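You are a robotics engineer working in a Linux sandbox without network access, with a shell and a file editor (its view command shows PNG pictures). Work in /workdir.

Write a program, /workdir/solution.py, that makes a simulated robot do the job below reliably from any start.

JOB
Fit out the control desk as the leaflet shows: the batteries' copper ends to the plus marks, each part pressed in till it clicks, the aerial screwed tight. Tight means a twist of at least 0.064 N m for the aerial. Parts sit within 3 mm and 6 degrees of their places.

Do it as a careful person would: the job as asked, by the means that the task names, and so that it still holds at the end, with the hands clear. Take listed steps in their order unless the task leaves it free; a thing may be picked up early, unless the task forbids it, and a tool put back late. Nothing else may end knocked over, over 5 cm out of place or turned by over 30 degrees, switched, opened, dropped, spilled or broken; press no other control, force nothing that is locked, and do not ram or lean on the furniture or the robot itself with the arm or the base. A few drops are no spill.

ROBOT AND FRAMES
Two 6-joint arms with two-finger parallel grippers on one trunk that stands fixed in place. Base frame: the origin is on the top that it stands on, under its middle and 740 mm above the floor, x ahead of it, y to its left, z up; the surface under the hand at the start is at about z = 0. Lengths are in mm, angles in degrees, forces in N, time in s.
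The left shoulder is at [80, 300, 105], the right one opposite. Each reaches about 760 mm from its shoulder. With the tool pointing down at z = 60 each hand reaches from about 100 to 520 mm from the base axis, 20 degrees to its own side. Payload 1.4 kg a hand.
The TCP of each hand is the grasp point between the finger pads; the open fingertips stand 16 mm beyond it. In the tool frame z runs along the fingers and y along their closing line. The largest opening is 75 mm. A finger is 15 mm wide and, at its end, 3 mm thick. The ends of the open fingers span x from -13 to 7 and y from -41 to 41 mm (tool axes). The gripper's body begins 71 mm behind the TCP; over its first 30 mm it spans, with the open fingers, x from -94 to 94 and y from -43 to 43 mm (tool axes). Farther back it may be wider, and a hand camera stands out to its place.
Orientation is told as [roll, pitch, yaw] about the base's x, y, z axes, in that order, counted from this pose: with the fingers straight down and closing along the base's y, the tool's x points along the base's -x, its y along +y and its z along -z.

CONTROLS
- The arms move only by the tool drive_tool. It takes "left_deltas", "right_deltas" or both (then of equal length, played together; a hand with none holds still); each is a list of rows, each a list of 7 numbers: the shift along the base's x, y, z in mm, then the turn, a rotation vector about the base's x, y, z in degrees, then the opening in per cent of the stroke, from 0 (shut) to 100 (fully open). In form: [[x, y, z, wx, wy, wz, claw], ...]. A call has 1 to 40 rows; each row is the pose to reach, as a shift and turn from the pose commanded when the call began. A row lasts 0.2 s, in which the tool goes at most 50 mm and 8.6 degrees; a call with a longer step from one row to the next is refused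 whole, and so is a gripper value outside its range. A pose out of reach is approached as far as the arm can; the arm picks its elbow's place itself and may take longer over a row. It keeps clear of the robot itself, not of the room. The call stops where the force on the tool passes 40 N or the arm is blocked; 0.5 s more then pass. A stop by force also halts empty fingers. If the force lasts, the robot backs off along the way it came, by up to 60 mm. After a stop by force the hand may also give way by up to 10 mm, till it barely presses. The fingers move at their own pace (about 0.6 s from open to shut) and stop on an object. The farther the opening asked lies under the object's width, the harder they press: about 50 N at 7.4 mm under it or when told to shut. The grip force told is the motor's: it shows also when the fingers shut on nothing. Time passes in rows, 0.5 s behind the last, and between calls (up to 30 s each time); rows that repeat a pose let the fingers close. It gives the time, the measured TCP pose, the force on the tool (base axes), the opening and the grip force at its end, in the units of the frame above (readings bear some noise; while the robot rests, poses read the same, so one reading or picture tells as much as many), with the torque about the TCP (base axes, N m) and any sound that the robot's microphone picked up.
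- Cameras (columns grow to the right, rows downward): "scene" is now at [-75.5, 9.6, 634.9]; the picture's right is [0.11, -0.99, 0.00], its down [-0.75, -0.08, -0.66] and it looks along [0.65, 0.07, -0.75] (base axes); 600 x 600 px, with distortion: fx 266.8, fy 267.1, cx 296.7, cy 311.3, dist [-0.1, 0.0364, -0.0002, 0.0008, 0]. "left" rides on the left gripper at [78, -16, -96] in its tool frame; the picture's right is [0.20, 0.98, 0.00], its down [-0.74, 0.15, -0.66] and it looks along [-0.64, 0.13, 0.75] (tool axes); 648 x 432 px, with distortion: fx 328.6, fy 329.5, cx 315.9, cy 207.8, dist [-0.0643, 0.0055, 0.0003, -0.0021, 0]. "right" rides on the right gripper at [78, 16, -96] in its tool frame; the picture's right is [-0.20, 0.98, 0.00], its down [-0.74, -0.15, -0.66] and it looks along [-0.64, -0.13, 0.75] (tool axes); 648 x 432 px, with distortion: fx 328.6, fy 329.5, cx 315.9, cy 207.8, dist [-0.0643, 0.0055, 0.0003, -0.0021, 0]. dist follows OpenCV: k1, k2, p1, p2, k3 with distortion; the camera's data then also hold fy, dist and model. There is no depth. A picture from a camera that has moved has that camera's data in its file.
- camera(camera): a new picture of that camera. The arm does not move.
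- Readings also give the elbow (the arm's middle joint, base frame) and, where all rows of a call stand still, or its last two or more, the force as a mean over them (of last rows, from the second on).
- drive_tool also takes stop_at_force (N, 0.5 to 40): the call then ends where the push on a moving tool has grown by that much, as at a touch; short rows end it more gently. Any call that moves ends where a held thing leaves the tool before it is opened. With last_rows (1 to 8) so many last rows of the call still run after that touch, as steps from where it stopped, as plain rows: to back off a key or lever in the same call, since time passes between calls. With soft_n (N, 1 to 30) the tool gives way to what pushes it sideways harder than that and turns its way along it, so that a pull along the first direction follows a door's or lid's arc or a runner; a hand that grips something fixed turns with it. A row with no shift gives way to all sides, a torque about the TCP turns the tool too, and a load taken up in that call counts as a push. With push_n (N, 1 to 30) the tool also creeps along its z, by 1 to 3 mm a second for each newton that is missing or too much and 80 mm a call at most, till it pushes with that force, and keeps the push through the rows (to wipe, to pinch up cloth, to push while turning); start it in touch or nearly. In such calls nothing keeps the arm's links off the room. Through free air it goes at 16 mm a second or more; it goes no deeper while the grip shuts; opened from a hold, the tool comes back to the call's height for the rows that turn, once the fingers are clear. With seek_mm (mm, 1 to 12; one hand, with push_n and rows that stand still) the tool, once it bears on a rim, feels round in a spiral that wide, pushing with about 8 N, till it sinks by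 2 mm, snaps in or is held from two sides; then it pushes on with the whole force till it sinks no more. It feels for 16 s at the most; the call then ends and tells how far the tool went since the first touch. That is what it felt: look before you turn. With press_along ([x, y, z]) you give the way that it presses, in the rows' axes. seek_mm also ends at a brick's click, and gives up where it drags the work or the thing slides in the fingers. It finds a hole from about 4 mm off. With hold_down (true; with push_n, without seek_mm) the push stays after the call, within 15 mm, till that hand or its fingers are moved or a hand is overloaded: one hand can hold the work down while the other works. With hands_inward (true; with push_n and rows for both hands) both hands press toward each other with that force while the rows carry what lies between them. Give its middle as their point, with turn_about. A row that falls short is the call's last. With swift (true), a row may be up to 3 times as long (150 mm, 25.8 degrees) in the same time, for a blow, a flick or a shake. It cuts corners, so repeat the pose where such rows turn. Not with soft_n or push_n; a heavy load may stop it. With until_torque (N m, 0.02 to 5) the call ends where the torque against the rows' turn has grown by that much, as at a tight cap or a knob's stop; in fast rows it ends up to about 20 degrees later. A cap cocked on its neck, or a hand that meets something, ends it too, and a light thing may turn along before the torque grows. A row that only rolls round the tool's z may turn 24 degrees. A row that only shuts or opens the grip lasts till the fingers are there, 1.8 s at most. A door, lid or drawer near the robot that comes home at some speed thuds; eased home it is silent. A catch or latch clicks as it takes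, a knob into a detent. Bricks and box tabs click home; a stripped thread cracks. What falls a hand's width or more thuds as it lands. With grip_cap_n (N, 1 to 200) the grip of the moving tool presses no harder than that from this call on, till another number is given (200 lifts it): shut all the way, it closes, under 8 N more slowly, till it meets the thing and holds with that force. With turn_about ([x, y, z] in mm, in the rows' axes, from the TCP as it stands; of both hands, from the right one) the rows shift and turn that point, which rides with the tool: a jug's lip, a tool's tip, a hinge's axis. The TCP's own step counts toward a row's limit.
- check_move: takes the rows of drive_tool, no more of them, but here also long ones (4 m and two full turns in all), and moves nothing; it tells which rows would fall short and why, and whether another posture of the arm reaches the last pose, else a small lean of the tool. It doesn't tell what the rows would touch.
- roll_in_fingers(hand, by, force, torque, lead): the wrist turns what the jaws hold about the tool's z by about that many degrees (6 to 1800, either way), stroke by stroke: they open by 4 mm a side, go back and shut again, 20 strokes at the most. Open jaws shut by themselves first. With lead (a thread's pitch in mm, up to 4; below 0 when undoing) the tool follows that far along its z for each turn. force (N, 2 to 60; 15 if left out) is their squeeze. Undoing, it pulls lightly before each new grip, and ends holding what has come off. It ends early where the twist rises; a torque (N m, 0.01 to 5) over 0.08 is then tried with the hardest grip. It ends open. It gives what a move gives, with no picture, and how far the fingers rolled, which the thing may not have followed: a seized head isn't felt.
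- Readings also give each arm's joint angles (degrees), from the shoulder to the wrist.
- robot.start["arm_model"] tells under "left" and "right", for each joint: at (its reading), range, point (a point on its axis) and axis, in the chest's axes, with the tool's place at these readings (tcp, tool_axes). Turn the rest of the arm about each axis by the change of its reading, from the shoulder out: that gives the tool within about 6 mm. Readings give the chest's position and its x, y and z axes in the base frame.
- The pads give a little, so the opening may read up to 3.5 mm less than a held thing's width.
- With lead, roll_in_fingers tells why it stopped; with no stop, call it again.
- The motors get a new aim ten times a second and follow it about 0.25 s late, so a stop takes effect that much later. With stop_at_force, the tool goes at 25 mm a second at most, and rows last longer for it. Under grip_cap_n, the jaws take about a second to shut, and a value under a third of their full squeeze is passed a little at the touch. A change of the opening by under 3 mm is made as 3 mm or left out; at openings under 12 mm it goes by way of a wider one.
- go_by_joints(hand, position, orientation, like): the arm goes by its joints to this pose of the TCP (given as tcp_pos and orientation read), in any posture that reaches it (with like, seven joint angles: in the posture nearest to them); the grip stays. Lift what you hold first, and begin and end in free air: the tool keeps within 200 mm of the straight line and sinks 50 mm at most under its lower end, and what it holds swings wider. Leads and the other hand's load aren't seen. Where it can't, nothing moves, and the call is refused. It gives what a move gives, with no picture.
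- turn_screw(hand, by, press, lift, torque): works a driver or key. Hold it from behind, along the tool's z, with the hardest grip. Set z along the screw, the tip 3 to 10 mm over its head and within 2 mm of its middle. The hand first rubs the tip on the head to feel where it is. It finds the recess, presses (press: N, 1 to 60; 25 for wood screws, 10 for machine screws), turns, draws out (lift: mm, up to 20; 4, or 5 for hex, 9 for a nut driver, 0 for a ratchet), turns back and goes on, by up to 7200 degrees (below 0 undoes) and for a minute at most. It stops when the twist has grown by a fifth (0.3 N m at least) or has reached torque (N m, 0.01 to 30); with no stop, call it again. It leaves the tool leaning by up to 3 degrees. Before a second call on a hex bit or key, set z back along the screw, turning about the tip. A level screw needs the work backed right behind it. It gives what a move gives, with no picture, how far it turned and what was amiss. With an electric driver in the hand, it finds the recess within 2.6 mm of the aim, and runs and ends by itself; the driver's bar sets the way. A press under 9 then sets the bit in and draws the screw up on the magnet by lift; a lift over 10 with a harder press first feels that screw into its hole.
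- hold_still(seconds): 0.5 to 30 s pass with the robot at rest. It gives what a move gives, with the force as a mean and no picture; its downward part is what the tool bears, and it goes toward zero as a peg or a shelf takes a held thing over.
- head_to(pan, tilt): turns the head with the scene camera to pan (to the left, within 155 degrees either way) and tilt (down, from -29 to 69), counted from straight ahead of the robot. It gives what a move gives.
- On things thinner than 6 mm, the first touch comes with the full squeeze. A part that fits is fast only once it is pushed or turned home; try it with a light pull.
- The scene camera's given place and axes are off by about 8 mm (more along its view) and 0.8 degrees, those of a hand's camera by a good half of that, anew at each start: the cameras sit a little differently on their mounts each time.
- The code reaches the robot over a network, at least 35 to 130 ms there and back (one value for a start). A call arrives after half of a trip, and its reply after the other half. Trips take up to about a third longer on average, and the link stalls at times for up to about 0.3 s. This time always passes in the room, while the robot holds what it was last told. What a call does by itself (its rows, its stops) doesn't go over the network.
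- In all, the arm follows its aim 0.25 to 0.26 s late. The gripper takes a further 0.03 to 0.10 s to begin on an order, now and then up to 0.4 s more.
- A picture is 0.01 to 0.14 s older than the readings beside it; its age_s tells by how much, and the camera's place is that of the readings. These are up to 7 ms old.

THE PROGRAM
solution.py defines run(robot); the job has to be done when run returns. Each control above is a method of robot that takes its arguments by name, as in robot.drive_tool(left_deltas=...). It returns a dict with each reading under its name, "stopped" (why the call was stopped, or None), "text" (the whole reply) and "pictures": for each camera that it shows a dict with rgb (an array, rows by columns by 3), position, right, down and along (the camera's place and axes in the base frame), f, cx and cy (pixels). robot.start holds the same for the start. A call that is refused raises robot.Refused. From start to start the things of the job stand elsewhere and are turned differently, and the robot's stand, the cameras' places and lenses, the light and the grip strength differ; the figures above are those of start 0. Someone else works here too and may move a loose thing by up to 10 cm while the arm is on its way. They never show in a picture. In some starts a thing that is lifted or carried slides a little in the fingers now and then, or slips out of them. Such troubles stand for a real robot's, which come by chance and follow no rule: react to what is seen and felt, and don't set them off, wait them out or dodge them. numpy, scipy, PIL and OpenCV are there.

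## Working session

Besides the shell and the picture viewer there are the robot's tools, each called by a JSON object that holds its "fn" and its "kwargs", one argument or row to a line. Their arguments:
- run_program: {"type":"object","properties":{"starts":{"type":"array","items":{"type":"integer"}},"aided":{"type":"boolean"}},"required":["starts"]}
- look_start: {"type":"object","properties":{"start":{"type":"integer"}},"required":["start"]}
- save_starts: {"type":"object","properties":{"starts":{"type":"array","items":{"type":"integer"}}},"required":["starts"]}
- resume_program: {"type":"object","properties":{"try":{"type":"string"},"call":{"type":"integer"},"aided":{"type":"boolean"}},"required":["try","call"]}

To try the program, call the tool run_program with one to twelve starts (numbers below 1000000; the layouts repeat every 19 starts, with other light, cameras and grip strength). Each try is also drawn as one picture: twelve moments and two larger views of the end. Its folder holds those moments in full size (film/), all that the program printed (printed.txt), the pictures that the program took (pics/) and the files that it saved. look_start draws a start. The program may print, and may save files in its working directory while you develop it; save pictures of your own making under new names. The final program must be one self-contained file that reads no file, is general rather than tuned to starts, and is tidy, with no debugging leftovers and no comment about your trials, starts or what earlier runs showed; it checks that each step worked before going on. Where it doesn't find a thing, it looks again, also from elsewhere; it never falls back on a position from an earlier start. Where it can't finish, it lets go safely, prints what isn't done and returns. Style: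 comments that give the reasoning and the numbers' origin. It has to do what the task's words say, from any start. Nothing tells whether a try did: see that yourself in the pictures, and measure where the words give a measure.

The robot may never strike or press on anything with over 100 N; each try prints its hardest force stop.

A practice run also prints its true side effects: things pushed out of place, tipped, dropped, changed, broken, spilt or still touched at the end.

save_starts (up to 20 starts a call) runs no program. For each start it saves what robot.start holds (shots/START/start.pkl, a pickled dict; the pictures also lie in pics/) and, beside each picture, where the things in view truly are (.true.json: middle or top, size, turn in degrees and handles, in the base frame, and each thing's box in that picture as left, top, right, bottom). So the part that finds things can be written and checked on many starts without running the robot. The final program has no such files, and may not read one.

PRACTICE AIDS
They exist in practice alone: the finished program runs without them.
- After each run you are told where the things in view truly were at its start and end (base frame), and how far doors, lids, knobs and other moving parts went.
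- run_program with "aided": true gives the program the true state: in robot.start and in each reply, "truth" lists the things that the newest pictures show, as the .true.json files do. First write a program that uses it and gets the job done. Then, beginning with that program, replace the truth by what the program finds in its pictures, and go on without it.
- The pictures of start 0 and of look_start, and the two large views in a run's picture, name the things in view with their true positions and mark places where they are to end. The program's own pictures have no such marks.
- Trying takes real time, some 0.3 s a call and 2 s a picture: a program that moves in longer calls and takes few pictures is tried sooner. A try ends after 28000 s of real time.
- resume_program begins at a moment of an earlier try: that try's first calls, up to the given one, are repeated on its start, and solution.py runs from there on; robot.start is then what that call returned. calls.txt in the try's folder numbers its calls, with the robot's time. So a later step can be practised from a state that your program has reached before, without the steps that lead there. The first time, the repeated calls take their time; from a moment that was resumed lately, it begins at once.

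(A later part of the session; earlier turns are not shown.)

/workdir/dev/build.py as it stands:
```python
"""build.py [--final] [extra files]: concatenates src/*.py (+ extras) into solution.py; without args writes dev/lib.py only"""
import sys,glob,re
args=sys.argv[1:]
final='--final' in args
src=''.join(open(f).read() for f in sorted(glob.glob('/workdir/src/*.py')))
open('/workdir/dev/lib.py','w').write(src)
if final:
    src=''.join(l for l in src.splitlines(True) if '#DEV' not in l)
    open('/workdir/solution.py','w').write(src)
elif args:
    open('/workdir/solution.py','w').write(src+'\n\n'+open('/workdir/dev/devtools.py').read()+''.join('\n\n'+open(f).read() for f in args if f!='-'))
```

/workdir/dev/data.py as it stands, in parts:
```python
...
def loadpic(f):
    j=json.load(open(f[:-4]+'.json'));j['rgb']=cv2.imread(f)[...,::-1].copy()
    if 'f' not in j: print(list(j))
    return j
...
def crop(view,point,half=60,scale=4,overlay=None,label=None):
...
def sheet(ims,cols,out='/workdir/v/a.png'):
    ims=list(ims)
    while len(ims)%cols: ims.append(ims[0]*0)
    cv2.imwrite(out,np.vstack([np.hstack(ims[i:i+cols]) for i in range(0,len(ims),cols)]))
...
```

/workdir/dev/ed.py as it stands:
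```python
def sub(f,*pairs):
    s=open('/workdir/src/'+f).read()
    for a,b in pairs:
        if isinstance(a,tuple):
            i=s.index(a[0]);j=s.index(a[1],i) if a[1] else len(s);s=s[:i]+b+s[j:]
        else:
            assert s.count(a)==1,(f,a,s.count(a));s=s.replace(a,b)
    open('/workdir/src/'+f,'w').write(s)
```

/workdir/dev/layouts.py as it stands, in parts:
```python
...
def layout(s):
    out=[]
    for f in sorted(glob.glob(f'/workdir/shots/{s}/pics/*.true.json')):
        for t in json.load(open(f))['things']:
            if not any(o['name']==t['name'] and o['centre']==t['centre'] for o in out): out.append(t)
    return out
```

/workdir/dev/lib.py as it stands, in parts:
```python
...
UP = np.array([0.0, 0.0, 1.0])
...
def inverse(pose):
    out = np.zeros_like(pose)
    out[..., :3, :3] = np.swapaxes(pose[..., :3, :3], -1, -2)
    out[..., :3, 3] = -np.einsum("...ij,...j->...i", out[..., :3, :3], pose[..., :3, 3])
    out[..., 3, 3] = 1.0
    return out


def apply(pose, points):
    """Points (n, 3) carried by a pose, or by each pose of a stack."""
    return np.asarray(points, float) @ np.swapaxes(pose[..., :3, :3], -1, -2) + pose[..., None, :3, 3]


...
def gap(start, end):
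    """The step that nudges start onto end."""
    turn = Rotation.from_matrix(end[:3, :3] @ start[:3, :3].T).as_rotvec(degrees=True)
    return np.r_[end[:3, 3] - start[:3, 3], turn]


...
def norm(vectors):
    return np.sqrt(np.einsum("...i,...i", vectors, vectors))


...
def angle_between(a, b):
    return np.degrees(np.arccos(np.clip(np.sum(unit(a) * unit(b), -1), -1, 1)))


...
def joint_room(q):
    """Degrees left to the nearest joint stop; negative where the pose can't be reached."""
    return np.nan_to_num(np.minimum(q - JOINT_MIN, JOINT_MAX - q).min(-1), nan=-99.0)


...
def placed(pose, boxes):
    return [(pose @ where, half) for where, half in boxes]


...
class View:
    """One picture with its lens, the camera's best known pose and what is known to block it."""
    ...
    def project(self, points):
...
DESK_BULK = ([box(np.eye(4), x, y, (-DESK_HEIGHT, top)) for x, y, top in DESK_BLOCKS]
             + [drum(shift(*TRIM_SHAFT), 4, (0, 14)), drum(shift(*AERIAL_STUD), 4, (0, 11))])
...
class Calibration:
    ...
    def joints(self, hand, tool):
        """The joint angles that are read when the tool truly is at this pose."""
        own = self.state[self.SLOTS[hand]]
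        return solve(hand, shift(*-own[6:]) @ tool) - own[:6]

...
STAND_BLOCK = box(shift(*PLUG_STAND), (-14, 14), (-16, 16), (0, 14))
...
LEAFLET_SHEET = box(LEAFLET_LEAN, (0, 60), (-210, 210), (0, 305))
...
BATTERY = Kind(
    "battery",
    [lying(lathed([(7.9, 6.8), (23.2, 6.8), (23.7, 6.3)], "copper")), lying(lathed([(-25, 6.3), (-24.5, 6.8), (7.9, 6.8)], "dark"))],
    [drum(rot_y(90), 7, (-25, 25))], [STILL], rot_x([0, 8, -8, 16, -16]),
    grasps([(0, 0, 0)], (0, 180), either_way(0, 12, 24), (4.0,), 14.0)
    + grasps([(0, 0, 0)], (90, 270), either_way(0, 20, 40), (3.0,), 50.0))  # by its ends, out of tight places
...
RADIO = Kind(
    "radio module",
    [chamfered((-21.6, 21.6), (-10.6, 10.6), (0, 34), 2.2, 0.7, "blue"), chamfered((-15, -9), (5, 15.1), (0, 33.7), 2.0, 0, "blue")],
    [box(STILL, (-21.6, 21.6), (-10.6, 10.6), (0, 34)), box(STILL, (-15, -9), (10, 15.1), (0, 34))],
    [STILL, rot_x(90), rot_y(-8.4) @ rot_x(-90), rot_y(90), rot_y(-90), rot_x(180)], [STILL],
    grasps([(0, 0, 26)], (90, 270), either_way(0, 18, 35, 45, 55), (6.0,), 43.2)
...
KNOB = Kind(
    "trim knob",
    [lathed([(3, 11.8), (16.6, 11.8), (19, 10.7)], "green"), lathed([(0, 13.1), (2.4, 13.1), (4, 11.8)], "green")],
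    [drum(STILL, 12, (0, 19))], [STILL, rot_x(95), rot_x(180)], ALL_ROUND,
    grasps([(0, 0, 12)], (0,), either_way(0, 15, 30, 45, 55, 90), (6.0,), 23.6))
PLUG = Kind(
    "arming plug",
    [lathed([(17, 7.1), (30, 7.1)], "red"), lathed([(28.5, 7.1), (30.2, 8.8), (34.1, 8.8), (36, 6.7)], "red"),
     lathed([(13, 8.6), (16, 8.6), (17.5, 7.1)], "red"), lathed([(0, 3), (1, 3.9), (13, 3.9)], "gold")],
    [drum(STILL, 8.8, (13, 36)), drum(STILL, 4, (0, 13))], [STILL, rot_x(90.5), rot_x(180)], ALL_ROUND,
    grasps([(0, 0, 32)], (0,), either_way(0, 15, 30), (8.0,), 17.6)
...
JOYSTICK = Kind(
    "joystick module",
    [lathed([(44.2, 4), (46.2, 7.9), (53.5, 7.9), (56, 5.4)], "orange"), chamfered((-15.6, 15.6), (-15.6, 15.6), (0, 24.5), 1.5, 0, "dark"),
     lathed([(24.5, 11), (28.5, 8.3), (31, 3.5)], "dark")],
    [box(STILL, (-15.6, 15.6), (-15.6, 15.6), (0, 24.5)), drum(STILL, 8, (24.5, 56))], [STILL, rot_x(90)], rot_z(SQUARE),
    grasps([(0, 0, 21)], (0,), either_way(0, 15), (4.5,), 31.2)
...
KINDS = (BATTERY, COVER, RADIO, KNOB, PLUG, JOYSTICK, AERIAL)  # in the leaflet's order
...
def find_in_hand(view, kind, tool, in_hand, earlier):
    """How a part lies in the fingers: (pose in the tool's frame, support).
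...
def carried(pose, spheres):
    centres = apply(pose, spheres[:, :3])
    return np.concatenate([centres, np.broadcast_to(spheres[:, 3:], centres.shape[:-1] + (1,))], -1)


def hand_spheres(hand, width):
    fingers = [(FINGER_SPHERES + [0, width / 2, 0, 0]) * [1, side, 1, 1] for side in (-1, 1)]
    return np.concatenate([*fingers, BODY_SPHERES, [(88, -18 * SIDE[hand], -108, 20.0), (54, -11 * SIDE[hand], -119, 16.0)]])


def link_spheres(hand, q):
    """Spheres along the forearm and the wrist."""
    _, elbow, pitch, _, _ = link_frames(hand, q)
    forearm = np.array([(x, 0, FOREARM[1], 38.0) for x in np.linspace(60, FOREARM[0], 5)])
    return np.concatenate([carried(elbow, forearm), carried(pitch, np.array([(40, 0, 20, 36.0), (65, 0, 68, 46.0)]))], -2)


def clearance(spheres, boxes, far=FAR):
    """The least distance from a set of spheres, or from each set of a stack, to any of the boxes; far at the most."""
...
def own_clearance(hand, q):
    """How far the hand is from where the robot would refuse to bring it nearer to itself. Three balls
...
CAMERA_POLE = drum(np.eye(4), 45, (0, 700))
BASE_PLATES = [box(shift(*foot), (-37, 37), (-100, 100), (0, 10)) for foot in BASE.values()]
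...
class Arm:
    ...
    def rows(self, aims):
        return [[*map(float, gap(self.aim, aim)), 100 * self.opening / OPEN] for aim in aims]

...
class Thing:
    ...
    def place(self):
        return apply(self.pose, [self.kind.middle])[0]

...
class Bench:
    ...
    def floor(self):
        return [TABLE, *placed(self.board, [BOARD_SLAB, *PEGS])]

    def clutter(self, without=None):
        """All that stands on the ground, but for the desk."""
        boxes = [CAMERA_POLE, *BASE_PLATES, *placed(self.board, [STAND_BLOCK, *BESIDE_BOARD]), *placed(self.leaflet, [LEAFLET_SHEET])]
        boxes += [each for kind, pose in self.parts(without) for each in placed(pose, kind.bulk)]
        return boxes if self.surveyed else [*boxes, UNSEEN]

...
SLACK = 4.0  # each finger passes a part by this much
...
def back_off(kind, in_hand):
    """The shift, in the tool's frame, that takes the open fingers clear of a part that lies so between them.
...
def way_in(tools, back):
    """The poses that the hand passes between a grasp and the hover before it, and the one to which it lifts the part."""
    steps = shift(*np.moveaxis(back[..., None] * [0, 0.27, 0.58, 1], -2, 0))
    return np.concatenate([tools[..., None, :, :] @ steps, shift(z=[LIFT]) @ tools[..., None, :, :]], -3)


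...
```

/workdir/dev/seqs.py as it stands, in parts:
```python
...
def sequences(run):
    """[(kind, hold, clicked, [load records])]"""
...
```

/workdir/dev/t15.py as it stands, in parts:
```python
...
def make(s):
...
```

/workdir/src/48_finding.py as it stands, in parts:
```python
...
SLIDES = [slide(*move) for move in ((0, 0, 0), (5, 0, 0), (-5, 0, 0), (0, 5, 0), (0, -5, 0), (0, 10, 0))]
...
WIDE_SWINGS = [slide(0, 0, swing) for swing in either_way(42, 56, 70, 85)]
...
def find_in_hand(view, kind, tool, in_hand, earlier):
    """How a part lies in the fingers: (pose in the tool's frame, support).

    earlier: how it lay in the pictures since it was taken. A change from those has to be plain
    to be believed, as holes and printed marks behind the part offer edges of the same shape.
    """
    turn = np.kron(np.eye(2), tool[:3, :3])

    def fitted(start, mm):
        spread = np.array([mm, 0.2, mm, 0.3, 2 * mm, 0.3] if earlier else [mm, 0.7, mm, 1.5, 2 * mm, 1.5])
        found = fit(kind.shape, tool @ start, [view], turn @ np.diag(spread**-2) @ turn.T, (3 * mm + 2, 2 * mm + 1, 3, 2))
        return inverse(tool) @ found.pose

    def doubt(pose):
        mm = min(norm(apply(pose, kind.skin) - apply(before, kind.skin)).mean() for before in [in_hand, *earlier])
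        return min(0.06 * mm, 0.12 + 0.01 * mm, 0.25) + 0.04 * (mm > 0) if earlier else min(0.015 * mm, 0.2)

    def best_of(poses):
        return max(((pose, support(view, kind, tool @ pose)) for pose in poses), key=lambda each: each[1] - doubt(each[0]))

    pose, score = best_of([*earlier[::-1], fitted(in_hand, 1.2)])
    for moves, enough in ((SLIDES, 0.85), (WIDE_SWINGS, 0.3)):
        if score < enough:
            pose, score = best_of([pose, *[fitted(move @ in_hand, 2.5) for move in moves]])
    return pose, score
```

```bash
cd /workdir/dev && cat seqs.py && cat t27.py && python3 build.py && python3 t27.py 016_start22:16,17,18,19,71 2>&1 | tail -5
```

```text
from data import *
def sequences(run):
    """[(kind, hold, clicked, [load records])]"""
    R=records(run,('load','lineup'));loads={k['view'].n:k for t,k in R if t=='load'};desks={k['view'].n:k['desk'] for t,k in R if t=='lineup'}
    out=[];p=0
    for l in open(f'/workdir/runs/{run}/dev.txt'):
        if ' pic ' in l: p=int(l.split()[2])
        if l.startswith('PLAN'):
            w=l[l.index(']')+1:].split();out.append([K[l[5:l.index('[')].strip()],int(w[1]),False,[]])
        if l.startswith('   load') and p in loads and out:
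            k=loads[p];v=k['view'];cover_hand(v,k['tool'],k['width']);v.blockers=[(DESK_BODY,desks[p])] if p in desks else [];k['desk']=desks.get(p);out[-1][3].append(k)
        if l.startswith('   seated') and out: out[-1][2]=True
    return [s for s in out if s[3]]
def pxdist(v,kind,a,b):
    pts=kind.skin;return norm(v.project(apply(a,pts))-v.project(apply(b,pts))).mean()
from data import *
ims=[]
for spec in sys.argv[1:]:
    run,ns=spec.split(':');ns=list(map(int,ns.split(',')))
    for t,k in records(run,['load']):
        v=k['view']
        if v.n in ns:
            kind=K[k['kind']];cover_hand(v,k['tool'],k['width']);_,px,_,_=v.edges_of(kind.shape,k['pose'])
            ims.append(crop(v,apply(k['pose'],[kind.middle])[0],66,3,[(px,(0,255,0))],f'{run[4:]} {v.n}'))
sheet(ims,4)
```

View /workdir/v/a.png

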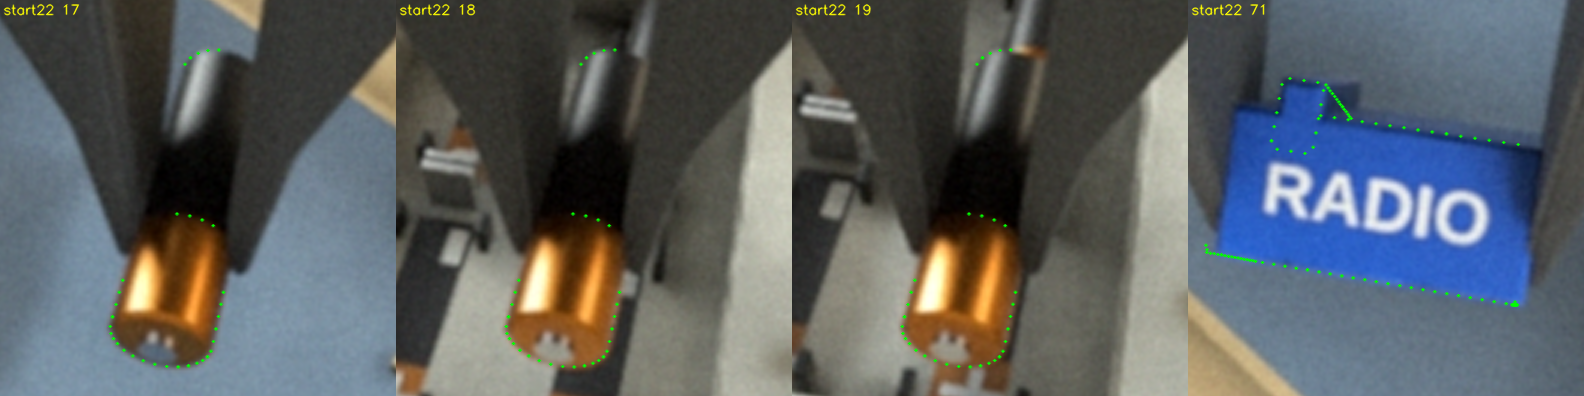

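```bash
cd /workdir/dev && python3 - <<'E'
from ed import sub
sub('48_finding.py',("if earlier else min(0.015 * mm, 0.2)","if earlier else min(0.025 * mm, 0.25)"),
("((SLIDES, 0.85), (WIDE_SWINGS, 0.3))","((SLIDES, 0.8), (WIDE_SWINGS, 0.25))"))
E
python3 build.py && time python3 t34.py 016 017
```

```text
battery 168 support pct [0.19, 0.4, 0.58, 0.67] differ 0
battery cover 26 support pct [0.7, 0.73, 0.76, 0.8] differ 0
radio module 51 support pct [0.49, 0.68, 0.82, 0.87] differ 1
trim knob 24 support pct [0.38, 0.5, 0.65, 0.78] differ 0
arming plug 65 support pct [0.31, 0.38, 0.51, 0.62] differ 17
joystick module 90 support pct [0.46, 0.59, 0.73, 0.81] differ 0
aerial 37 support pct [0.17, 0.28, 0.45, 0.61] differ 31
9
real	1m52.725s
user	3m17.056s
sys	0m12.945s
```

View /workdir/v/a.png

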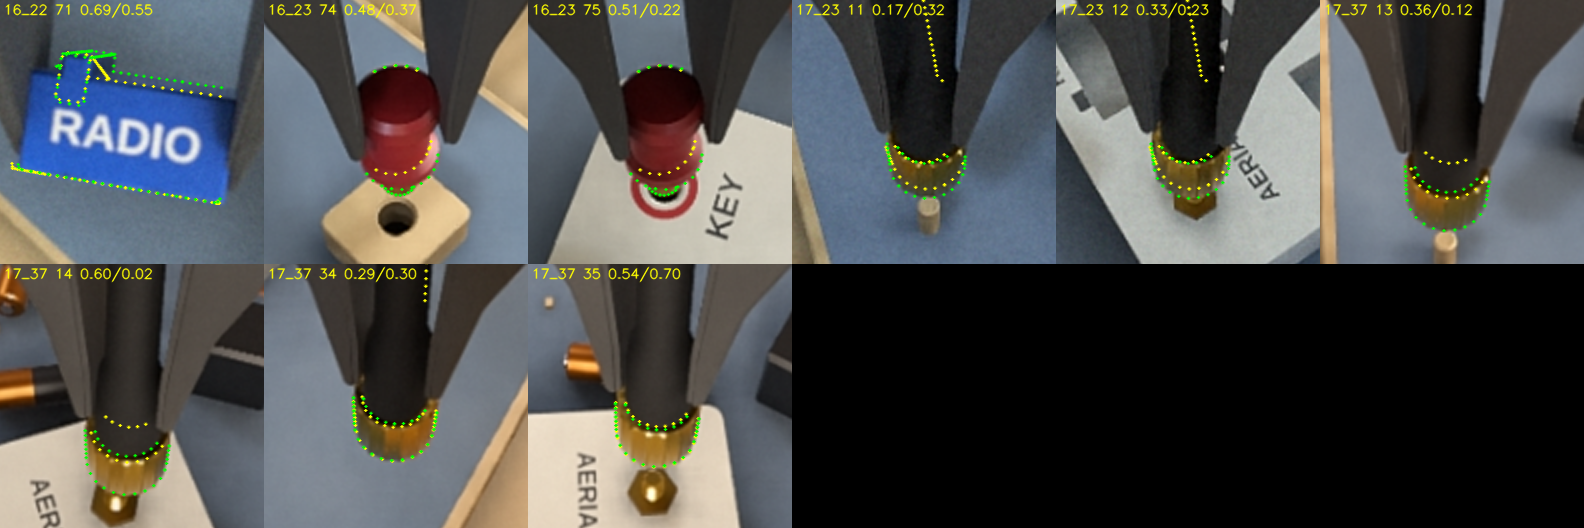

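```bash
cd /workdir/dev && cat > t35.py <<'E'
from seqs import *
np.set_printoptions(precision=1,suppress=True,linewidth=200)
for run in sorted(os.path.basename(r) for a in sys.argv[2:] for r in glob.glob(f'/workdir/runs/{a}*')):
    for kind,hold,ok,L in sequences(run):
        if not kind.name.startswith(sys.argv[1]): continue
        ih0=ih=inverse(kind.holds[hold]);earlier=[]
        print(run,'hold',hold)
        for k in L:
            v=k['view'];new,sc=find_in_hand(v,kind,k['tool'],ih,earlier);ih=new;earlier=[p for p in earlier if p is not new]+[new]
            print('   ',v.n,gap(ih0,new),round(sc,2),' rec',gap(ih0,inverse(k['tool'])@k['pose']))
E
python3 t35.py aerial 017
```

```text
017_start22 hold 0
    14 [-2.4  0.2  0.2 -0.1 -6.2  0. ] 0.23  rec [-2.3  0.3 -0.2 -0.2 -6.8 -0. ]
    15 [-2.4  0.2  0.2 -0.1 -6.2  0. ] 0.4  rec [-2.3  0.3 -0.2 -0.2 -6.8 -0. ]
    16 [-2.4  0.2  0.2 -0.1 -6.2  0. ] 0.39  rec [-2.3  0.3 -0.2 -0.2 -6.8 -0. ]
    17 [-2.7  0.2  0.5 -0.1 -6.6  0. ] 0.45  rec [-3.2  0.2  1.5 -0.3 -6.2 -0. ]
    18 [-2.7  0.2  0.5 -0.1 -6.6  0. ] 0.4  rec [-3.2  0.2  1.5 -0.3 -6.2 -0. ]
    19 [-5.9  0.1  2.6 -0.3 -9.7  0. ] 0.61  rec [-6.1  0.1  2.9 -0.4 -9.9 -0. ]
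017_start23 hold 0
    11 [-0.1  0.2  0.   0.1 -1.6  0. ] 0.17  rec [ -2.8   0.5  -0.6   1.7 -11.3   0.2]
    12 [-0.1  0.2  0.   0.1 -1.6  0. ] 0.33  rec [ -2.8   0.5  -0.6   1.7 -11.3   0.2]
    13 [-0.1  0.2  0.   0.1 -1.6  0. ] 0.37  rec [ -2.8   0.5  -0.6   1.7 -11.3   0.2]
    14 [-0.5  0.2  0.4  0.1  1.9  0. ] 0.63  rec [ -2.8   0.5  -0.6   1.7 -11.3   0.2]
    15 [-0.5  0.2  0.4  0.1  1.9  0. ] 0.52  rec [ -2.7   0.5  -0.5   1.7 -11.2   0.2]
    16 [-3.4  0.1  2.  -0.1 -1.8  0. ] 0.55  rec [-5.   0.4  2.   1.7 -8.3  0.2]
017_start37 hold 0
    13 [ 1.1  0.2  0.6 -0.8 -0.5  0. ] 0.36  rec [-6.6  1.  -0.5 -1.1 -5.3 -0.1]
    14 [ 1.1  0.2  0.6 -0.8 -0.5  0. ] 0.6  rec [-6.6  1.  -0.5 -1.1 -5.3 -0.1]
    15 [ 0.9  0.1  0.7 -0.7 -0.6  0. ] 0.75  rec [-6.6  1.  -0.5 -1.1 -5.3 -0.1]
    16 [ 0.9  0.1  0.7 -0.7 -0.6  0. ] 0.73  rec [-6.9  1.  -0.3 -1.2 -6.1 -0.1]
    17 [ 0.9  0.1  0.8 -0.5 -0.5  0. ] 0.73  rec [-6.9  1.  -0.3 -1.2 -6.1 -0.1]
    18 [ 0.9  0.1  0.8 -0.5 -0.5  0. ] 0.76  rec [-6.9  1.  -0.3 -1.1 -6.3 -0.1]
    19 [ 0.9  0.   0.9 -0.3 -0.6  0. ] 0.78  rec [-6.9  1.  -0.3 -1.1 -6.3 -0.1]
    20 [ 0.9  0.   0.9 -0.3 -0.6  0. ] 0.76  rec [-6.9  1.  -0.3 -1.1 -6.3 -0.1]
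    21 [ 0.9  0.   0.9 -0.3 -0.6  0. ] 0.78  rec [-6.9  1.  -0.3 -1.1 -6.3 -0.1]
    22 [ 0.9  0.   0.9 -0.3 -0.6  0. ] 0.74  rec [-6.9  1.  -0.3 -1.1 -6.3 -0.1]
    23 [ 0.9  0.   0.9 -0.3 -0.6  0. ] 0.78  rec [-6.9  1.  -0.3 -1.1 -6.3 -0.1]
    24 [ 0.9  0.   0.9 -0.3 -0.6  0. ] 0.75  rec [-6.9  1.  -0.3 -1.1 -6.3 -0.1]
    25 [ 0.9  0.   0.9 -0.3 -0.6  0. ] 0.76  rec [-6.9  1.  -0.3 -1.1 -6.3 -0.1]
    26 [ 0.9  0.   0.9 -0.3 -0.6  0. ] 0.75  rec [-6.9  1.  -0.3 -1.  -6.4 -0.1]
    27 [ 0.9  0.   0.9 -0.3 -0.6  0. ] 0.74  rec [-6.9  1.  -0.3 -1.  -6.4 -0.1]
    28 [ 0.9  0.   0.9 -0.3 -0.6  0. ] 0.74  rec [-6.9  1.  -0.3 -1.  -6.4 -0.1]
    29 [ 0.9  0.   0.9 -0.3 -0.6  0. ] 0.74  rec [-6.9  1.  -0.3 -1.  -6.4 -0.1]
    30 [ 0.9  0.   0.9 -0.3 -0.6  0. ] 0.69  rec [-6.9  1.  -0.3 -1.  -6.4 -0.1]
    31 [ 0.6 -0.1  1.1 -0.2 -0.7  0. ] 0.61  rec [-6.9  1.  -0.3 -1.  -6.4 -0.1]
017_start37 hold 0
    34 [ 0.3  0.4  0.9 -1.7 -2.2 -0.1] 0.29  rec [-1.3  0.5  4.2 -0.4 -4.2 -0.1]
    35 [ 0.3  0.4  0.9 -1.7 -2.2 -0.1] 0.54  rec [ 0.1  0.4  2.3 -0.6  2.3 -0. ]
    36 [ 0.3  0.4  0.9 -1.7 -2.2 -0.1] 0.47  rec [ 0.1  0.4  2.3 -0.6  2.3 -0. ]
    37 [ 0.3  0.4  0.9 -1.7 -2.2 -0.1] 0.45  rec [ 0.1  0.4  2.3 -0.6  2.3 -0. ]
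    38 [ 0.3  0.4  0.9 -1.7 -2.2 -0.1] 0.49  rec [ 0.1  0.4  2.3 -0.6  2.3 -0. ]
    39 [ 0.3  0.4  0.9 -1.7 -2.2 -0.1] 0.57  rec [ 0.1  0.4  2.3 -0.6  2.3 -0. ]
```

```bash
cd /workdir/dev && cat t15.py layouts.py && cat data.py && time python3 t15.py 5 6 11 18 9 15 2>&1 | cut -c1-400
```

```text
from data import *
from layouts import layout
import lib,time
lib.log=lambda *a:None
class Rb: pass
def truth_pose(t,G):
    k=K[t['name']];c=t['centre'];tilt=t.get('tilt',0)
    rest=k.rests[0] if k is BATTERY or tilt<45 else k.rests[1]
    p=shift(c[0],c[1],0)@rot_z(t['yaw']+90*(k is JOYSTICK and tilt>45))@rest
    return come_to_rest(k,shift(z=G.height(p[:3,3]))@p,G)
def make(s):
    st=pickle.load(open(f'../shots/{s}/start.pkl','rb'));L=layout(s);N={t['name']:t for t in L}
    b=Bench.__new__(Bench);d=N['control desk'];b.calibration=Calibration([*d['centre'][:2],d['yaw']])
    b.board=board_of(s);t=N['control desk leaflet'];b.leaflet=shift(*t['centre'][:2],0)@rot_z(t['yaw']+90)@shift(-96.5)
    b.seats=all_seats();b.things=[];b.surveyed=True;b.failures=[];b.outline=DeskOutline();b.spilled=False;b.gone=[]
    for t in L:
        if t['name'] in K:
            th=Thing(K[t['name']]);th.pose=truth_pose(t,b.ground());th.score=1;b.things.append(th)
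            if t['name']=='arming plug' and t['tilt']<45: th.pose=shift(*t['centre'][:2],10)
    r=Rb();r.start=st
    return b,[Arm(r,h,b.calibration) for h in SIDE]
if __name__=='__main__':
  for s in map(int,sys.argv[1:]):
    b,arms=make(s);out=[];t0=time.time()
    for seat in b.seats:
        o=seat.kind.name[:3]+':'
        for n in range(4):
            P=b.loose(seat.kind)
            if not P: o+='none';break
            p=best_plan(b,arms,seat)
            if p is None: o+="FAIL"+str(P[0].place[:2].round());b.things.remove(P[0]);break
            o+=f'{p.arm.hand[0]}{p.hold}/{p.cost:.0f}'
            if p.stopover is None: b.things.remove(p.thing);break
            p.thing.pose=p.stopover;o+='>'
        seat.filled=True;out.append(o)
    print(s,*out,'%.0fs'%(time.time()-t0),flush=True)
import json,glob,numpy as np
def layout(s):
    out=[]
    for f in sorted(glob.glob(f'/workdir/shots/{s}/pics/*.true.json')):
        for t in json.load(open(f))['things']:
            if not any(o['name']==t['name'] and o['centre']==t['centre'] for o in out): out.append(t)
    return out
import sys,pickle,glob,json,os
sys.path.insert(0,'/workdir/dev')
from lib import *
np.set_printoptions(precision=1,suppress=True,linewidth=220)
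def picfiles(run): return [f for f in sorted(glob.glob(f'/workdir/runs/{run}/pics/*.png'),key=lambda f:int(os.path.basename(f).split('_')[0])) if not os.path.basename(f).startswith('000')]
def loadpic(f):
    j=json.load(open(f[:-4]+'.json'));j['rgb']=cv2.imread(f)[...,::-1].copy()
    if 'f' not in j: print(list(j))
    return j
def records(run,tags=None):
    F=picfiles(run);out=[]
    with open(f'/workdir/runs/{run}/keep.pkl','rb') as fh:
        while True:
            try: tag,k=pickle.load(fh)
            except EOFError: break
            if tags and tag not in tags: continue
            for a,b in list(k.items()):
                if isinstance(b,dict) and 'cam' in b and b['n']:
                    k[a]=View(loadpic(F[b['n']-1]),b['pose'],b['balance']);k[a].file=F[b['n']-1];k[a].n=b['n']
            out.append((tag,k))
    return out
def crop(view,point,half=60,scale=4,overlay=None,label=None):
    c=view.project(np.array([point],float))[0];x0,y0=np.round(c-half).astype(int)
    M=np.array([[scale,0,-x0*scale+(scale-1)/2],[0,scale,-y0*scale+(scale-1)/2]],float)
    im=cv2.warpAffine(view.picture['rgb'][...,::-1],M,(int(2*half*scale),)*2,flags=cv2.INTER_CUBIC)
    for px,col in overlay or []:
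        for p in px@M[:,:2].T+M[:,2]: cv2.circle(im,tuple(int(round(v*4)) for v in p),4,col,-1,cv2.LINE_AA,2)
    im=im[::-1,::-1].copy()
    if label: cv2.putText(im,label,(3,14),0,0.45,(0,255,255),1,cv2.LINE_AA)
    return im
def sheet(ims,cols,out='/workdir/v/a.png'):
    ims=list(ims)
    while len(ims)%cols: ims.append(ims[0]*0)
    cv2.imwrite(out,np.vstack([np.hstack(ims[i:i+cols]) for i in range(0,len(ims),cols)]))
K={k.name:k for k in KINDS}
def board_of(s):
    from layouts import layout
    L={t['name']:t for t in layout(s%19)};return shift(*L['radio board']['centre'][:2],9)@rot_z(L['radio board']['yaw']+90)
def prepared(run):
    s=int(run.split('start')[1]);R=records(run);B=board_of(s)
    end=[k for t,k in R if t=='end'][0];desk=desk_pose(*end['cal'][18:]);bal={}
    for t,k in R:
        if 'view' not in k: continue
        v=k['view'];cover_hand(v,v.pose@inverse(end['mounts'][k['hand']]),k['width'])
        if t=='desk' and k['hand'] not in bal:
            pts=apply(k['fit'],np.c_[(*grid(np.arange(-110,111,10.),[-62,26,62]),np.zeros(69))])
            px=v.project(pts);bal[k['hand']]=neutralising(v.lookup(v.picture['rgb'],px[v.shows(px)]))
        v.balance=np.float32(bal[k['hand']])
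    return R,B,desk
def P(pos,ori):
    T=shift(*pos);T[:3,:3]=Rotation.from_euler('xyz',ori,degrees=True).as_matrix()@TOOL_DOWN[:3,:3];return T
5 bat:l0/6 bat:l0/14 bat:l0/30 bat:l15/88>l0/18 bat:r0/2 rad:r0/6 tri:r0/7 arm:FAIL[ 171. -342.] joy:r14/157>r5/91>r0/16 joy:r14/155>r5/91>r0/16 aer:l0/3 8s
6 bat:l0/12 bat:l0/27 bat:l0/16 bat:l0/34 bat:r2/5 rad:r1/14 tri:r2/7 arm:FAIL[ 220. -289.] joy:r1/40 joy:l13/156>r5/95>r0/19 aer:l0/8 3s
11 bat:l0/6 bat:l0/7 bat:l6/33 bat:l15/69>l0/6 bat:r2/10 rad:r1/14 tri:l0/3 arm:FAIL[ 240. -103.] joy:l5/102>l0/16 joy:l5/107>l0/26 aer:l0/2 4s
18 bat:l0/20 bat:l0/49 bat:l16/72>r5/7 bat:l15/78>r5/6 bat:r2/5 rad:r25/169>r16/98>l1/16 tri:r2/10 arm:FAIL[ 217. -338.] joy:r1/38 joy:l13/163>r5/96>r0/16 aer:l0/12 11s
9 bat:l0/6 bat:l0/26 bat:l5/52 bat:FAIL[161. 321.] bat:r2/5 rad:r5/116>r9/20 tri:r0/5 arm:r12/154>r8/79 joy:l14/159>l7/98>l0/16 joy:r14/154>r5/92>r0/17 aer:l0/4 10s
15 bat:l0/5 bat:l0/10 bat:l0/8 bat:l19/140>r5/6 bat:r2/5 rad:r1/14 tri:r2/7 arm:r12/115>r8/41 joy:l13/160>l7/101>l0/19 joy:FAIL[455. -50.] aer:l0/3 7s
real	0m45.276s
user	0m42.943s
sys	0m2.117s
```

```bash
cd /workdir/dev && cat > t36.py <<'E'
# top-down drawings of layouts
from t15 import *
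def draw(b,label,S=0.75):
    im=np.full((int(720*S),int(1040*S),3),255,np.uint8)
    f=lambda p:np.c_[(520-p[:,1])*S,(640-p[:,0])*S].round().astype(np.int32)
    def bx(B,col):
        for pose,half in B:
            h=half[[0,-2,-1]] if len(half)==3 else half[[0,0,1]]
            c=apply(pose,np.array(list(itertools.product(*[(-a,a) for a in h]))));cv2.polylines(im,[cv2.convexHull(f(c))],True,col,1)
    bx(b.floor()[1:],(200,150,100));bx(placed(b.desk,DESK_BULK),(90,90,90));bx([CAMERA_POLE,*BASE_PLATES,*placed(b.board,[STAND_BLOCK]),*placed(b.leaflet,[LEAFLET_SHEET])],(0,120,160))
    for t in b.things: bx(placed(t.pose,t.kind.bulk),{PLUG:(0,0,255),BATTERY:(0,100,200),JOYSTICK:(0,0,0),RADIO:(255,0,0),KNOB:(0,160,0)}.get(t.kind,(150,0,150)))
    cv2.putText(im,label,(5,20),0,0.7,(0,0,0),2);return im
if __name__=='__main__':
    ims=[]
    for s in map(int,sys.argv[1:]):
        b,arms=make(s);ims.append(draw(b,str(s),0.62))
        print(s,[(t['name'][:4],t['centre'],t['yaw'],t.get('tilt')) for t in layout(s) if t['name']=='arming plug'])
    sheet(ims,3)
E
python3 t36.py 5 6 11 18 9 15
```

```text
5 [('armi', [171.0, -342.0, 18.0], 124.0, 90)]
6 [('armi', [220.0, -289.0, 18.0], -127.0, 90)]
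11 [('armi', [240.0, -103.0, 18.0], 4.0, 90)]
18 [('armi', [217.0, -338.0, 18.0], -83.0, 90)]
9 [('armi', [207.0, -166.0, 18.0], 84.0, 90)]
15 [('armi', [239.0, -222.0, 18.0], 136.0, 90)]
```

View /workdir/v/a.png

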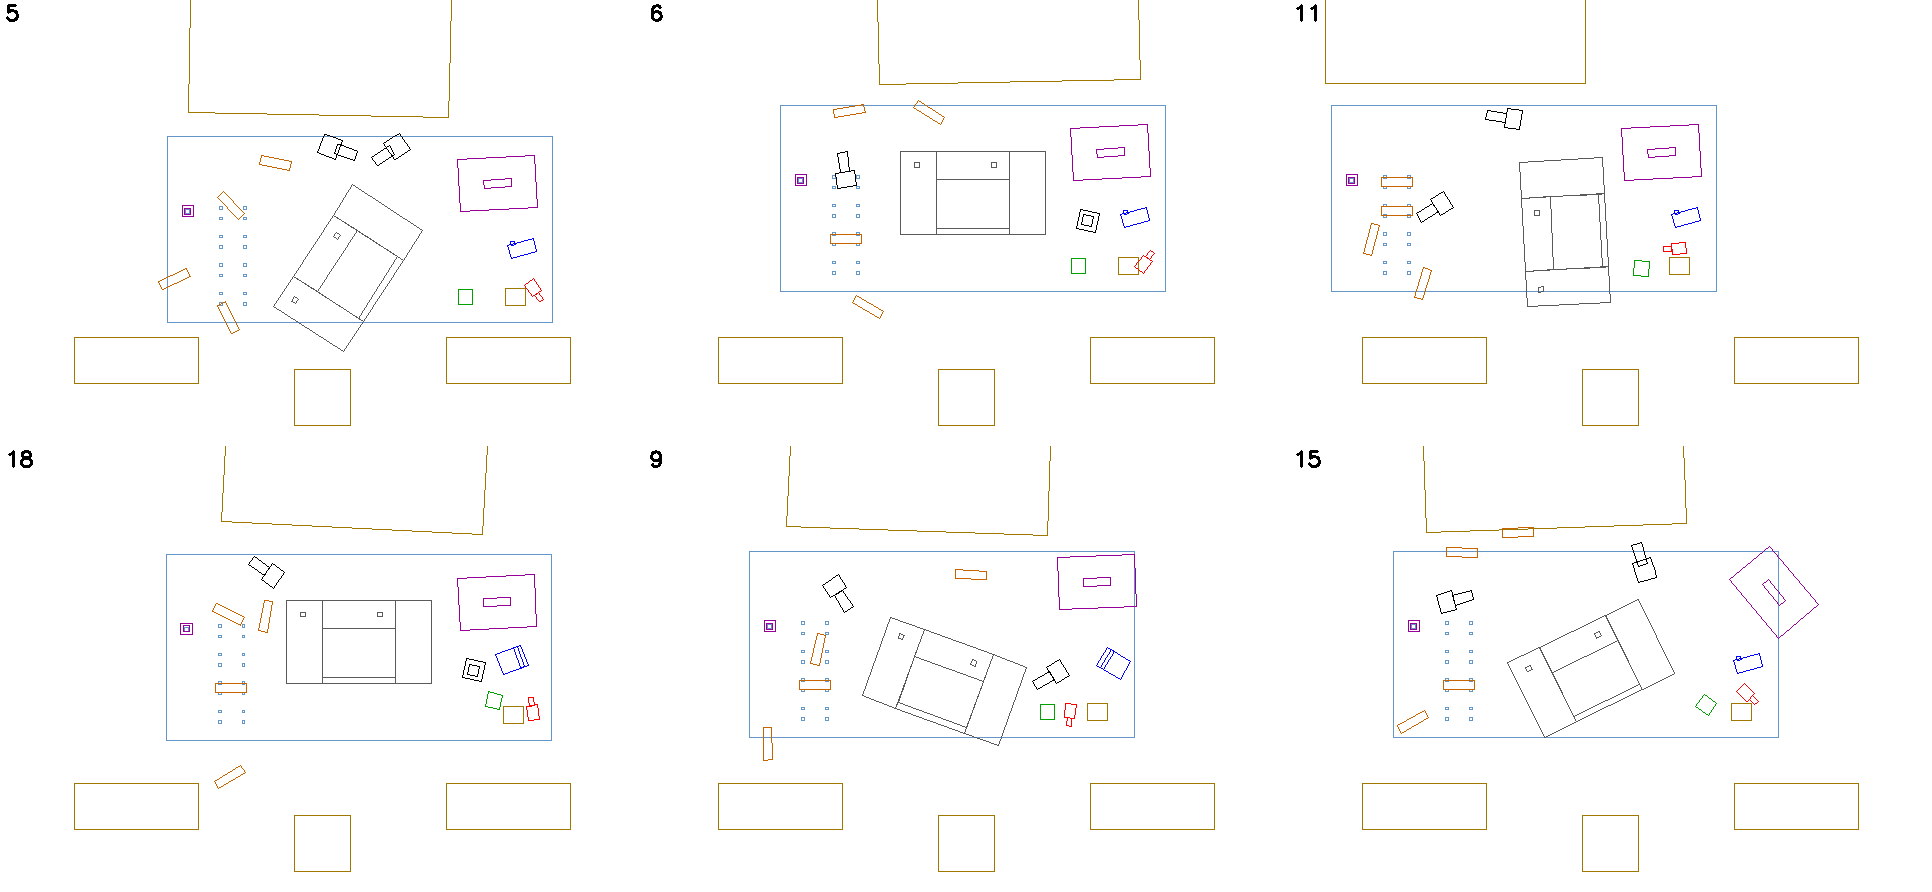

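```bash
cd /workdir/dev && ls ../runs | tr '\n' ' ' && cat > t37.py <<'E'
from data import *
from layouts import layout
ims=[]
for s in (5,6,11,18):
    c=[t['centre'] for t in layout(s) if t['name']=='arming plug'][0]
    cands=[]
    for r in glob.glob('/workdir/runs/*_start*')+glob.glob('/workdir/shots/*'):
        n=int(r.split('start')[-1].split('/')[-1])
        if n%19!=s: continue
        for f in sorted(glob.glob(r+'/pics/*.png'))[:30]:
            if not os.path.exists(f[:-4]+'.json'): continue
            j=json.load(open(f[:-4]+'.json'));j['rgb']=np.zeros((600,600,3) if 'scene' in f else (432,648,3))
            try: v=View(j)
            except Exception: continue
            px=v.project(np.array([c]))[0];d=norm(v.eye-c)
            if (px>40).all() and (px<v.size-40).all() and (np.array(c)-v.eye)@v.pose[:3,2]>0: cands.append((d,f))
    cands.sort()
    for d,f in (cands*3)[:3]:
        v=View(loadpic(f));h=int(60*v.focal[0]/d);ims.append(cv2.resize(crop(v,c,h,4),(380,380)));cv2.putText(ims[-1],f[9:-4].replace('/pics',''),(3,14),0,0.45,(0,255,255),1)
sheet(ims,3)
E
python3 t37.py
```

```text
002_start1 003_start12 004_start12 005_start12 006_start10 006_start18 006_start25 006_start6 007_start26 007_start6 008_start13 008_start18 008_start6 008_start7 009_start12 009_start6 010_start0 010_start5 011_start2 011_start4 012_start2 012_start4 013_start0 013_start13 013_start4 013_start7 014_start13 014_start2 014_start4 015_start0 015_start11 015_start5 016_start19 016_start20 016_start22 016_start23 016_start27 016_start31 017_start22 017_start23 017_start37 
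```

View /workdir/v/a.png

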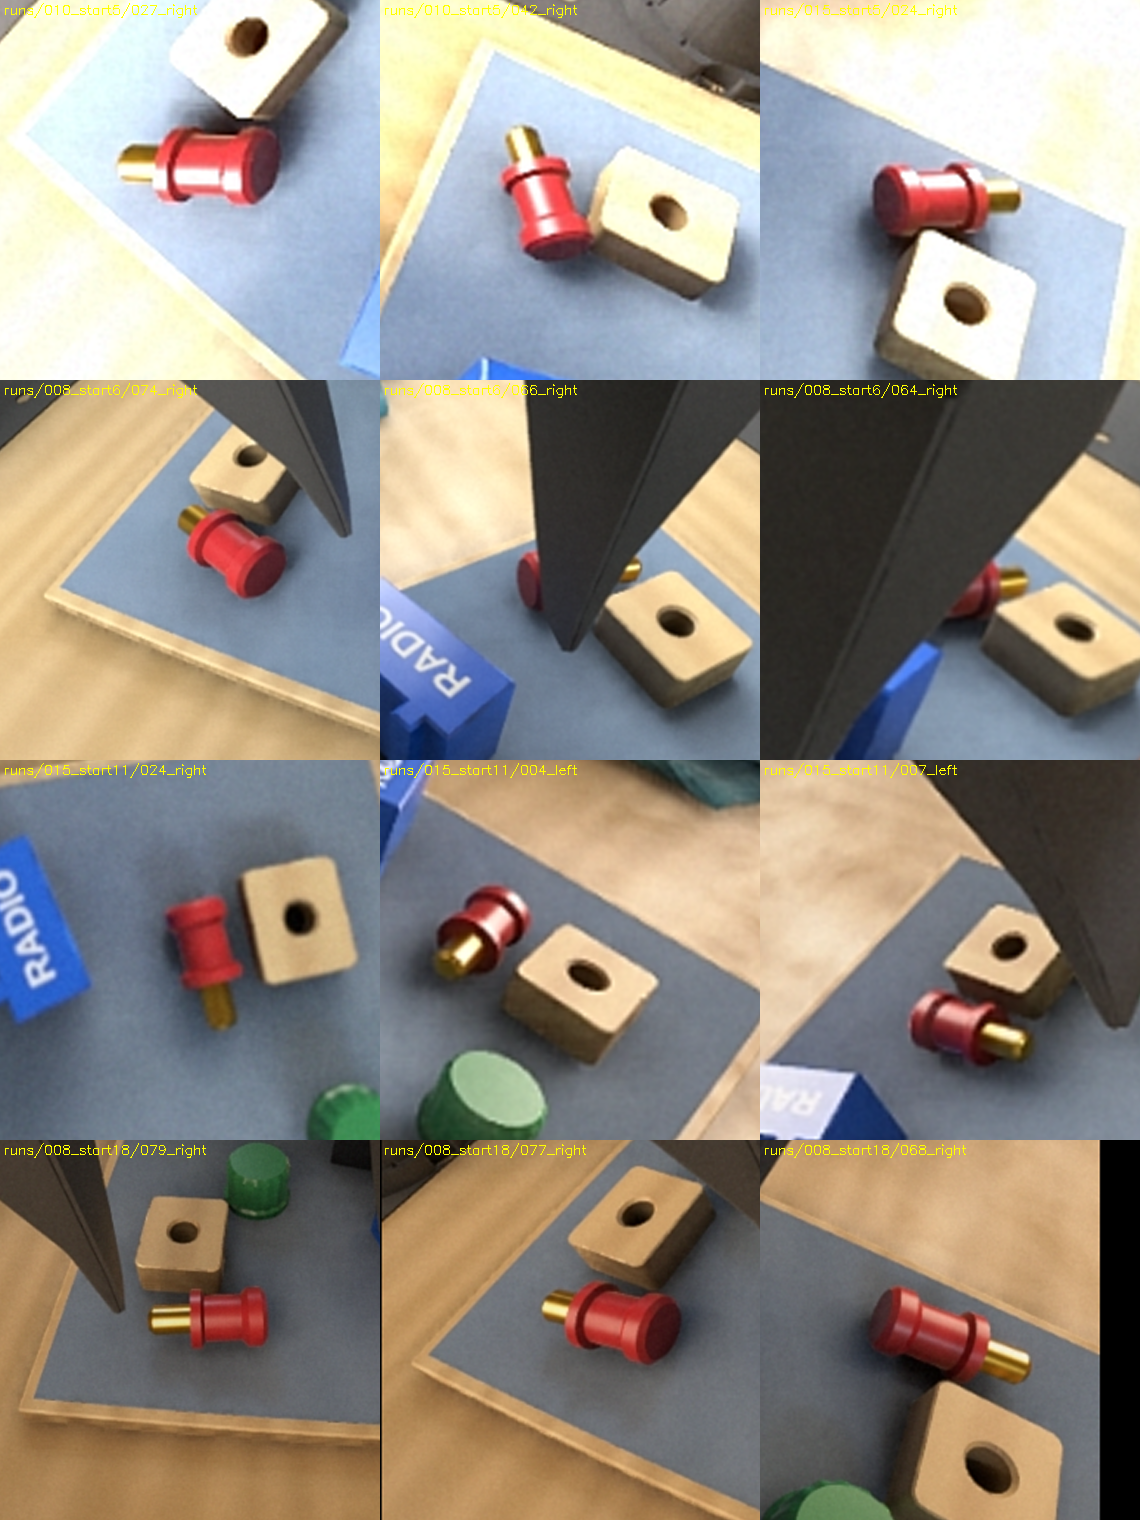

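```bash
cd /workdir/dev && cat > t38.py <<'E'
# why is a thing not takeable: per hold the best of each criterion
from t15 import *
s=int(sys.argv[1]);xy=np.array(list(map(float,sys.argv[2:4])))
b,arms=make(s);th=min(b.things,key=lambda t:norm(t.place[:2]-xy));kind=th.kind
b.things=[t for t in b.things if KINDS.index(t.kind)>=KINDS.index(kind) and (t is th or t.kind is not kind)]
print(kind.name,th.place,th.pose[:3,:3].round(2).tolist())
for arm in arms:
  hand=arm.hand;rows=[]
  for h,(H,w) in enumerate(zip(kind.holds,kind.widths)):
    tools=th.pose@kind.twins@H;lean=angle_between(tools[:,:3,2],-UP)
    stops=way_in(tools,back_off(kind,inverse(H))*np.ones((len(tools),1)));q=arm.calibration.joints(hand,stops)
    spare=joint_room(q).min(1);own=np.nan_to_num(own_clearance(hand,q).min(1))
    sp=np.concatenate([carried(stops,hand_spheres(hand,w+2*SLACK)),link_spheres(hand,np.nan_to_num(q))],-2)
    rooms=[clearance(sp[:,:p],B,20).min(1) for B,p in zip((b.floor(),placed(b.desk,DESK_BULK),b.clutter(th)),(1,5,5))]
    for k in range(len(tools)):
        m=min(62-lean[k],spare[k]-3,own[k]+8,*[r[k]-.7 for r in rooms])
        rows.append((m,h,k,lean[k],spare[k],own[k],*[r[k] for r in rooms],*q[k,0]))
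  rows.sort(reverse=True);print(hand,'margin hold twin lean spare own floor desk clutter q');print(np.array(rows[:6]))
E
python3 t38.py 9 161 321; python3 t38.py 15 455 -50
```

```text
battery [161. 321.  13.] [[-0.96, 0.02, -0.28], [-0.02, -1.0, -0.0], [-0.28, 0.0, 0.96]]
left margin hold twin lean spare own floor desk clutter q
[[ -0.6  17.    0.   25.4  14.9  -6.9   0.3  20.    0.1  65.3 -20.4 152.5  60.2 -22.4 -20.5]
 [ -3.1  15.    3.   22.5  14.6 -11.1   0.5  20.   12.   63.8 -26.5 153.8  60.3 -21.2 -23.5]
 [ -5.6   9.    3.   17.   14.3 -13.6   3.2  20.   20.   20.3 -10.5 141.3  62.4 -10.9  26. ]
 [ -5.8   9.    4.   17.   15.6 -13.8   3.2  20.   20.   -6.  -13.6 143.4  60.7  13.4 -13.8]
 [ -8.1  17.    2.   19.9  14.3 -16.1   0.6  20.   20.   61.9 -32.6 155.   60.7 -19.7 -26.9]
 [-12.8  15.    1.   17.8  13.8 -20.8   0.8  20.   20.   59.4 -38.7 156.1  61.2 -17.8 -30.7]]
right margin hold twin lean spare own floor desk clutter q
[[ -3.1  16.    4.   39.   23.   68.2  -2.4  20.    2.7  84.3  62.7  39.1  40.1  -8.8 -15. ]
 [ -3.4  19.    0.   42.6  43.5  67.8  -2.7  20.    4.7  84.   56.5  52.7  28.7  -7.6 -15.7]
 [ -3.8  19.    2.   50.   64.1  66.7  -3.1  20.   10.5  83.3  49.4  70.5  10.3  -4.8 -17.1]
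 [-18.7  19.    4.   57.5  65.3  65.5 -18.   20.   14.8  82.5  45.7  83.   -6.1  -1.7 -18. ]
 [-45.2  13.    4.   57.5 -42.2  64.2 -40.7  18.5   6.1  79.2  46.1 101.  -24.6   1.1 160.2]
 [-46.1  13.    2.   50.  -43.1  63.9 -26.1  20.    6.2  80.2  44.4  95.4  -9.7  -2.4 160.9]]
joystick module [455.  -50.   22.8] [[-0.29, 0.3, 0.91], [0.96, 0.09, 0.28], [0.0, 0.95, -0.31]]
left margin hold twin lean spare own floor desk clutter q
[[ -35.5   15.     0.    83.9    1.9  234.9  -24.4  -34.8   20.   -43.5   40.8  134.8  -79.4  -10.3   74.1]
 [ -39.4   16.     2.    83.9    1.8  194.5  -38.7  -32.7   20.   -30.7   48.1  128.1  -79.6  -23.1 -104.4]
 [ -46.3   14.     0.    90.    -7.2  218.6  -38.5  -45.6    7.6  -33.8   47.6  131.1  -88.7  -39.2   72. ]
 [ -47.6   11.     0.    94.6  -15.3  199.8  -46.9  -18.4  -24.3  -28.1   55.2  122.3  -96.4  -58.9   64.9]
 [ -48.    13.     2.    90.     0.6  162.1  -47.3   -5.3    1.6  -24.9   57.5  114.2  -81.8  -48.1 -108. ]
 [ -52.8   12.     2.    94.6   -4.9  130.1  -52.1    1.4  -18.3  -23.    66.9   98.9  -86.2  -63.9 -116.8]]
right margin hold twin lean spare own floor desk clutter q
[[ -25.1   15.     2.    83.9    5.6  235.4  -24.4   20.    20.    12.6   36.5  133.7  -57.6   74.1  -94.9]
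 [ -39.4   16.     0.    83.9    6.2  162.3  -38.7   20.    -6.8    9.5   49.4  110.7  -42.2   77.    79.6]
 [ -47.5   15.     1.     2.   -44.5  226.    10.     7.8   20.    34.5   32.4   83.7   62.    -0.6 -162.5]
 [ -54.5   15.     0.    83.9  -51.5   99.1  -50.8  -49.    20.    55.4   75.5   49.5  127.2  -69.8 -123.7]
 [ -75.3   14.     2.    90.   -46.2  116.1  -74.6   20.     0.9    9.6   72.2   67.   130.8   82.6  108. ]
 [ -80.    16.     1.   142.   -58.3   17.4  -78.8  -11.4   20.    35.6  103.    75.8 -142.2  -11.4  165.1]]
```

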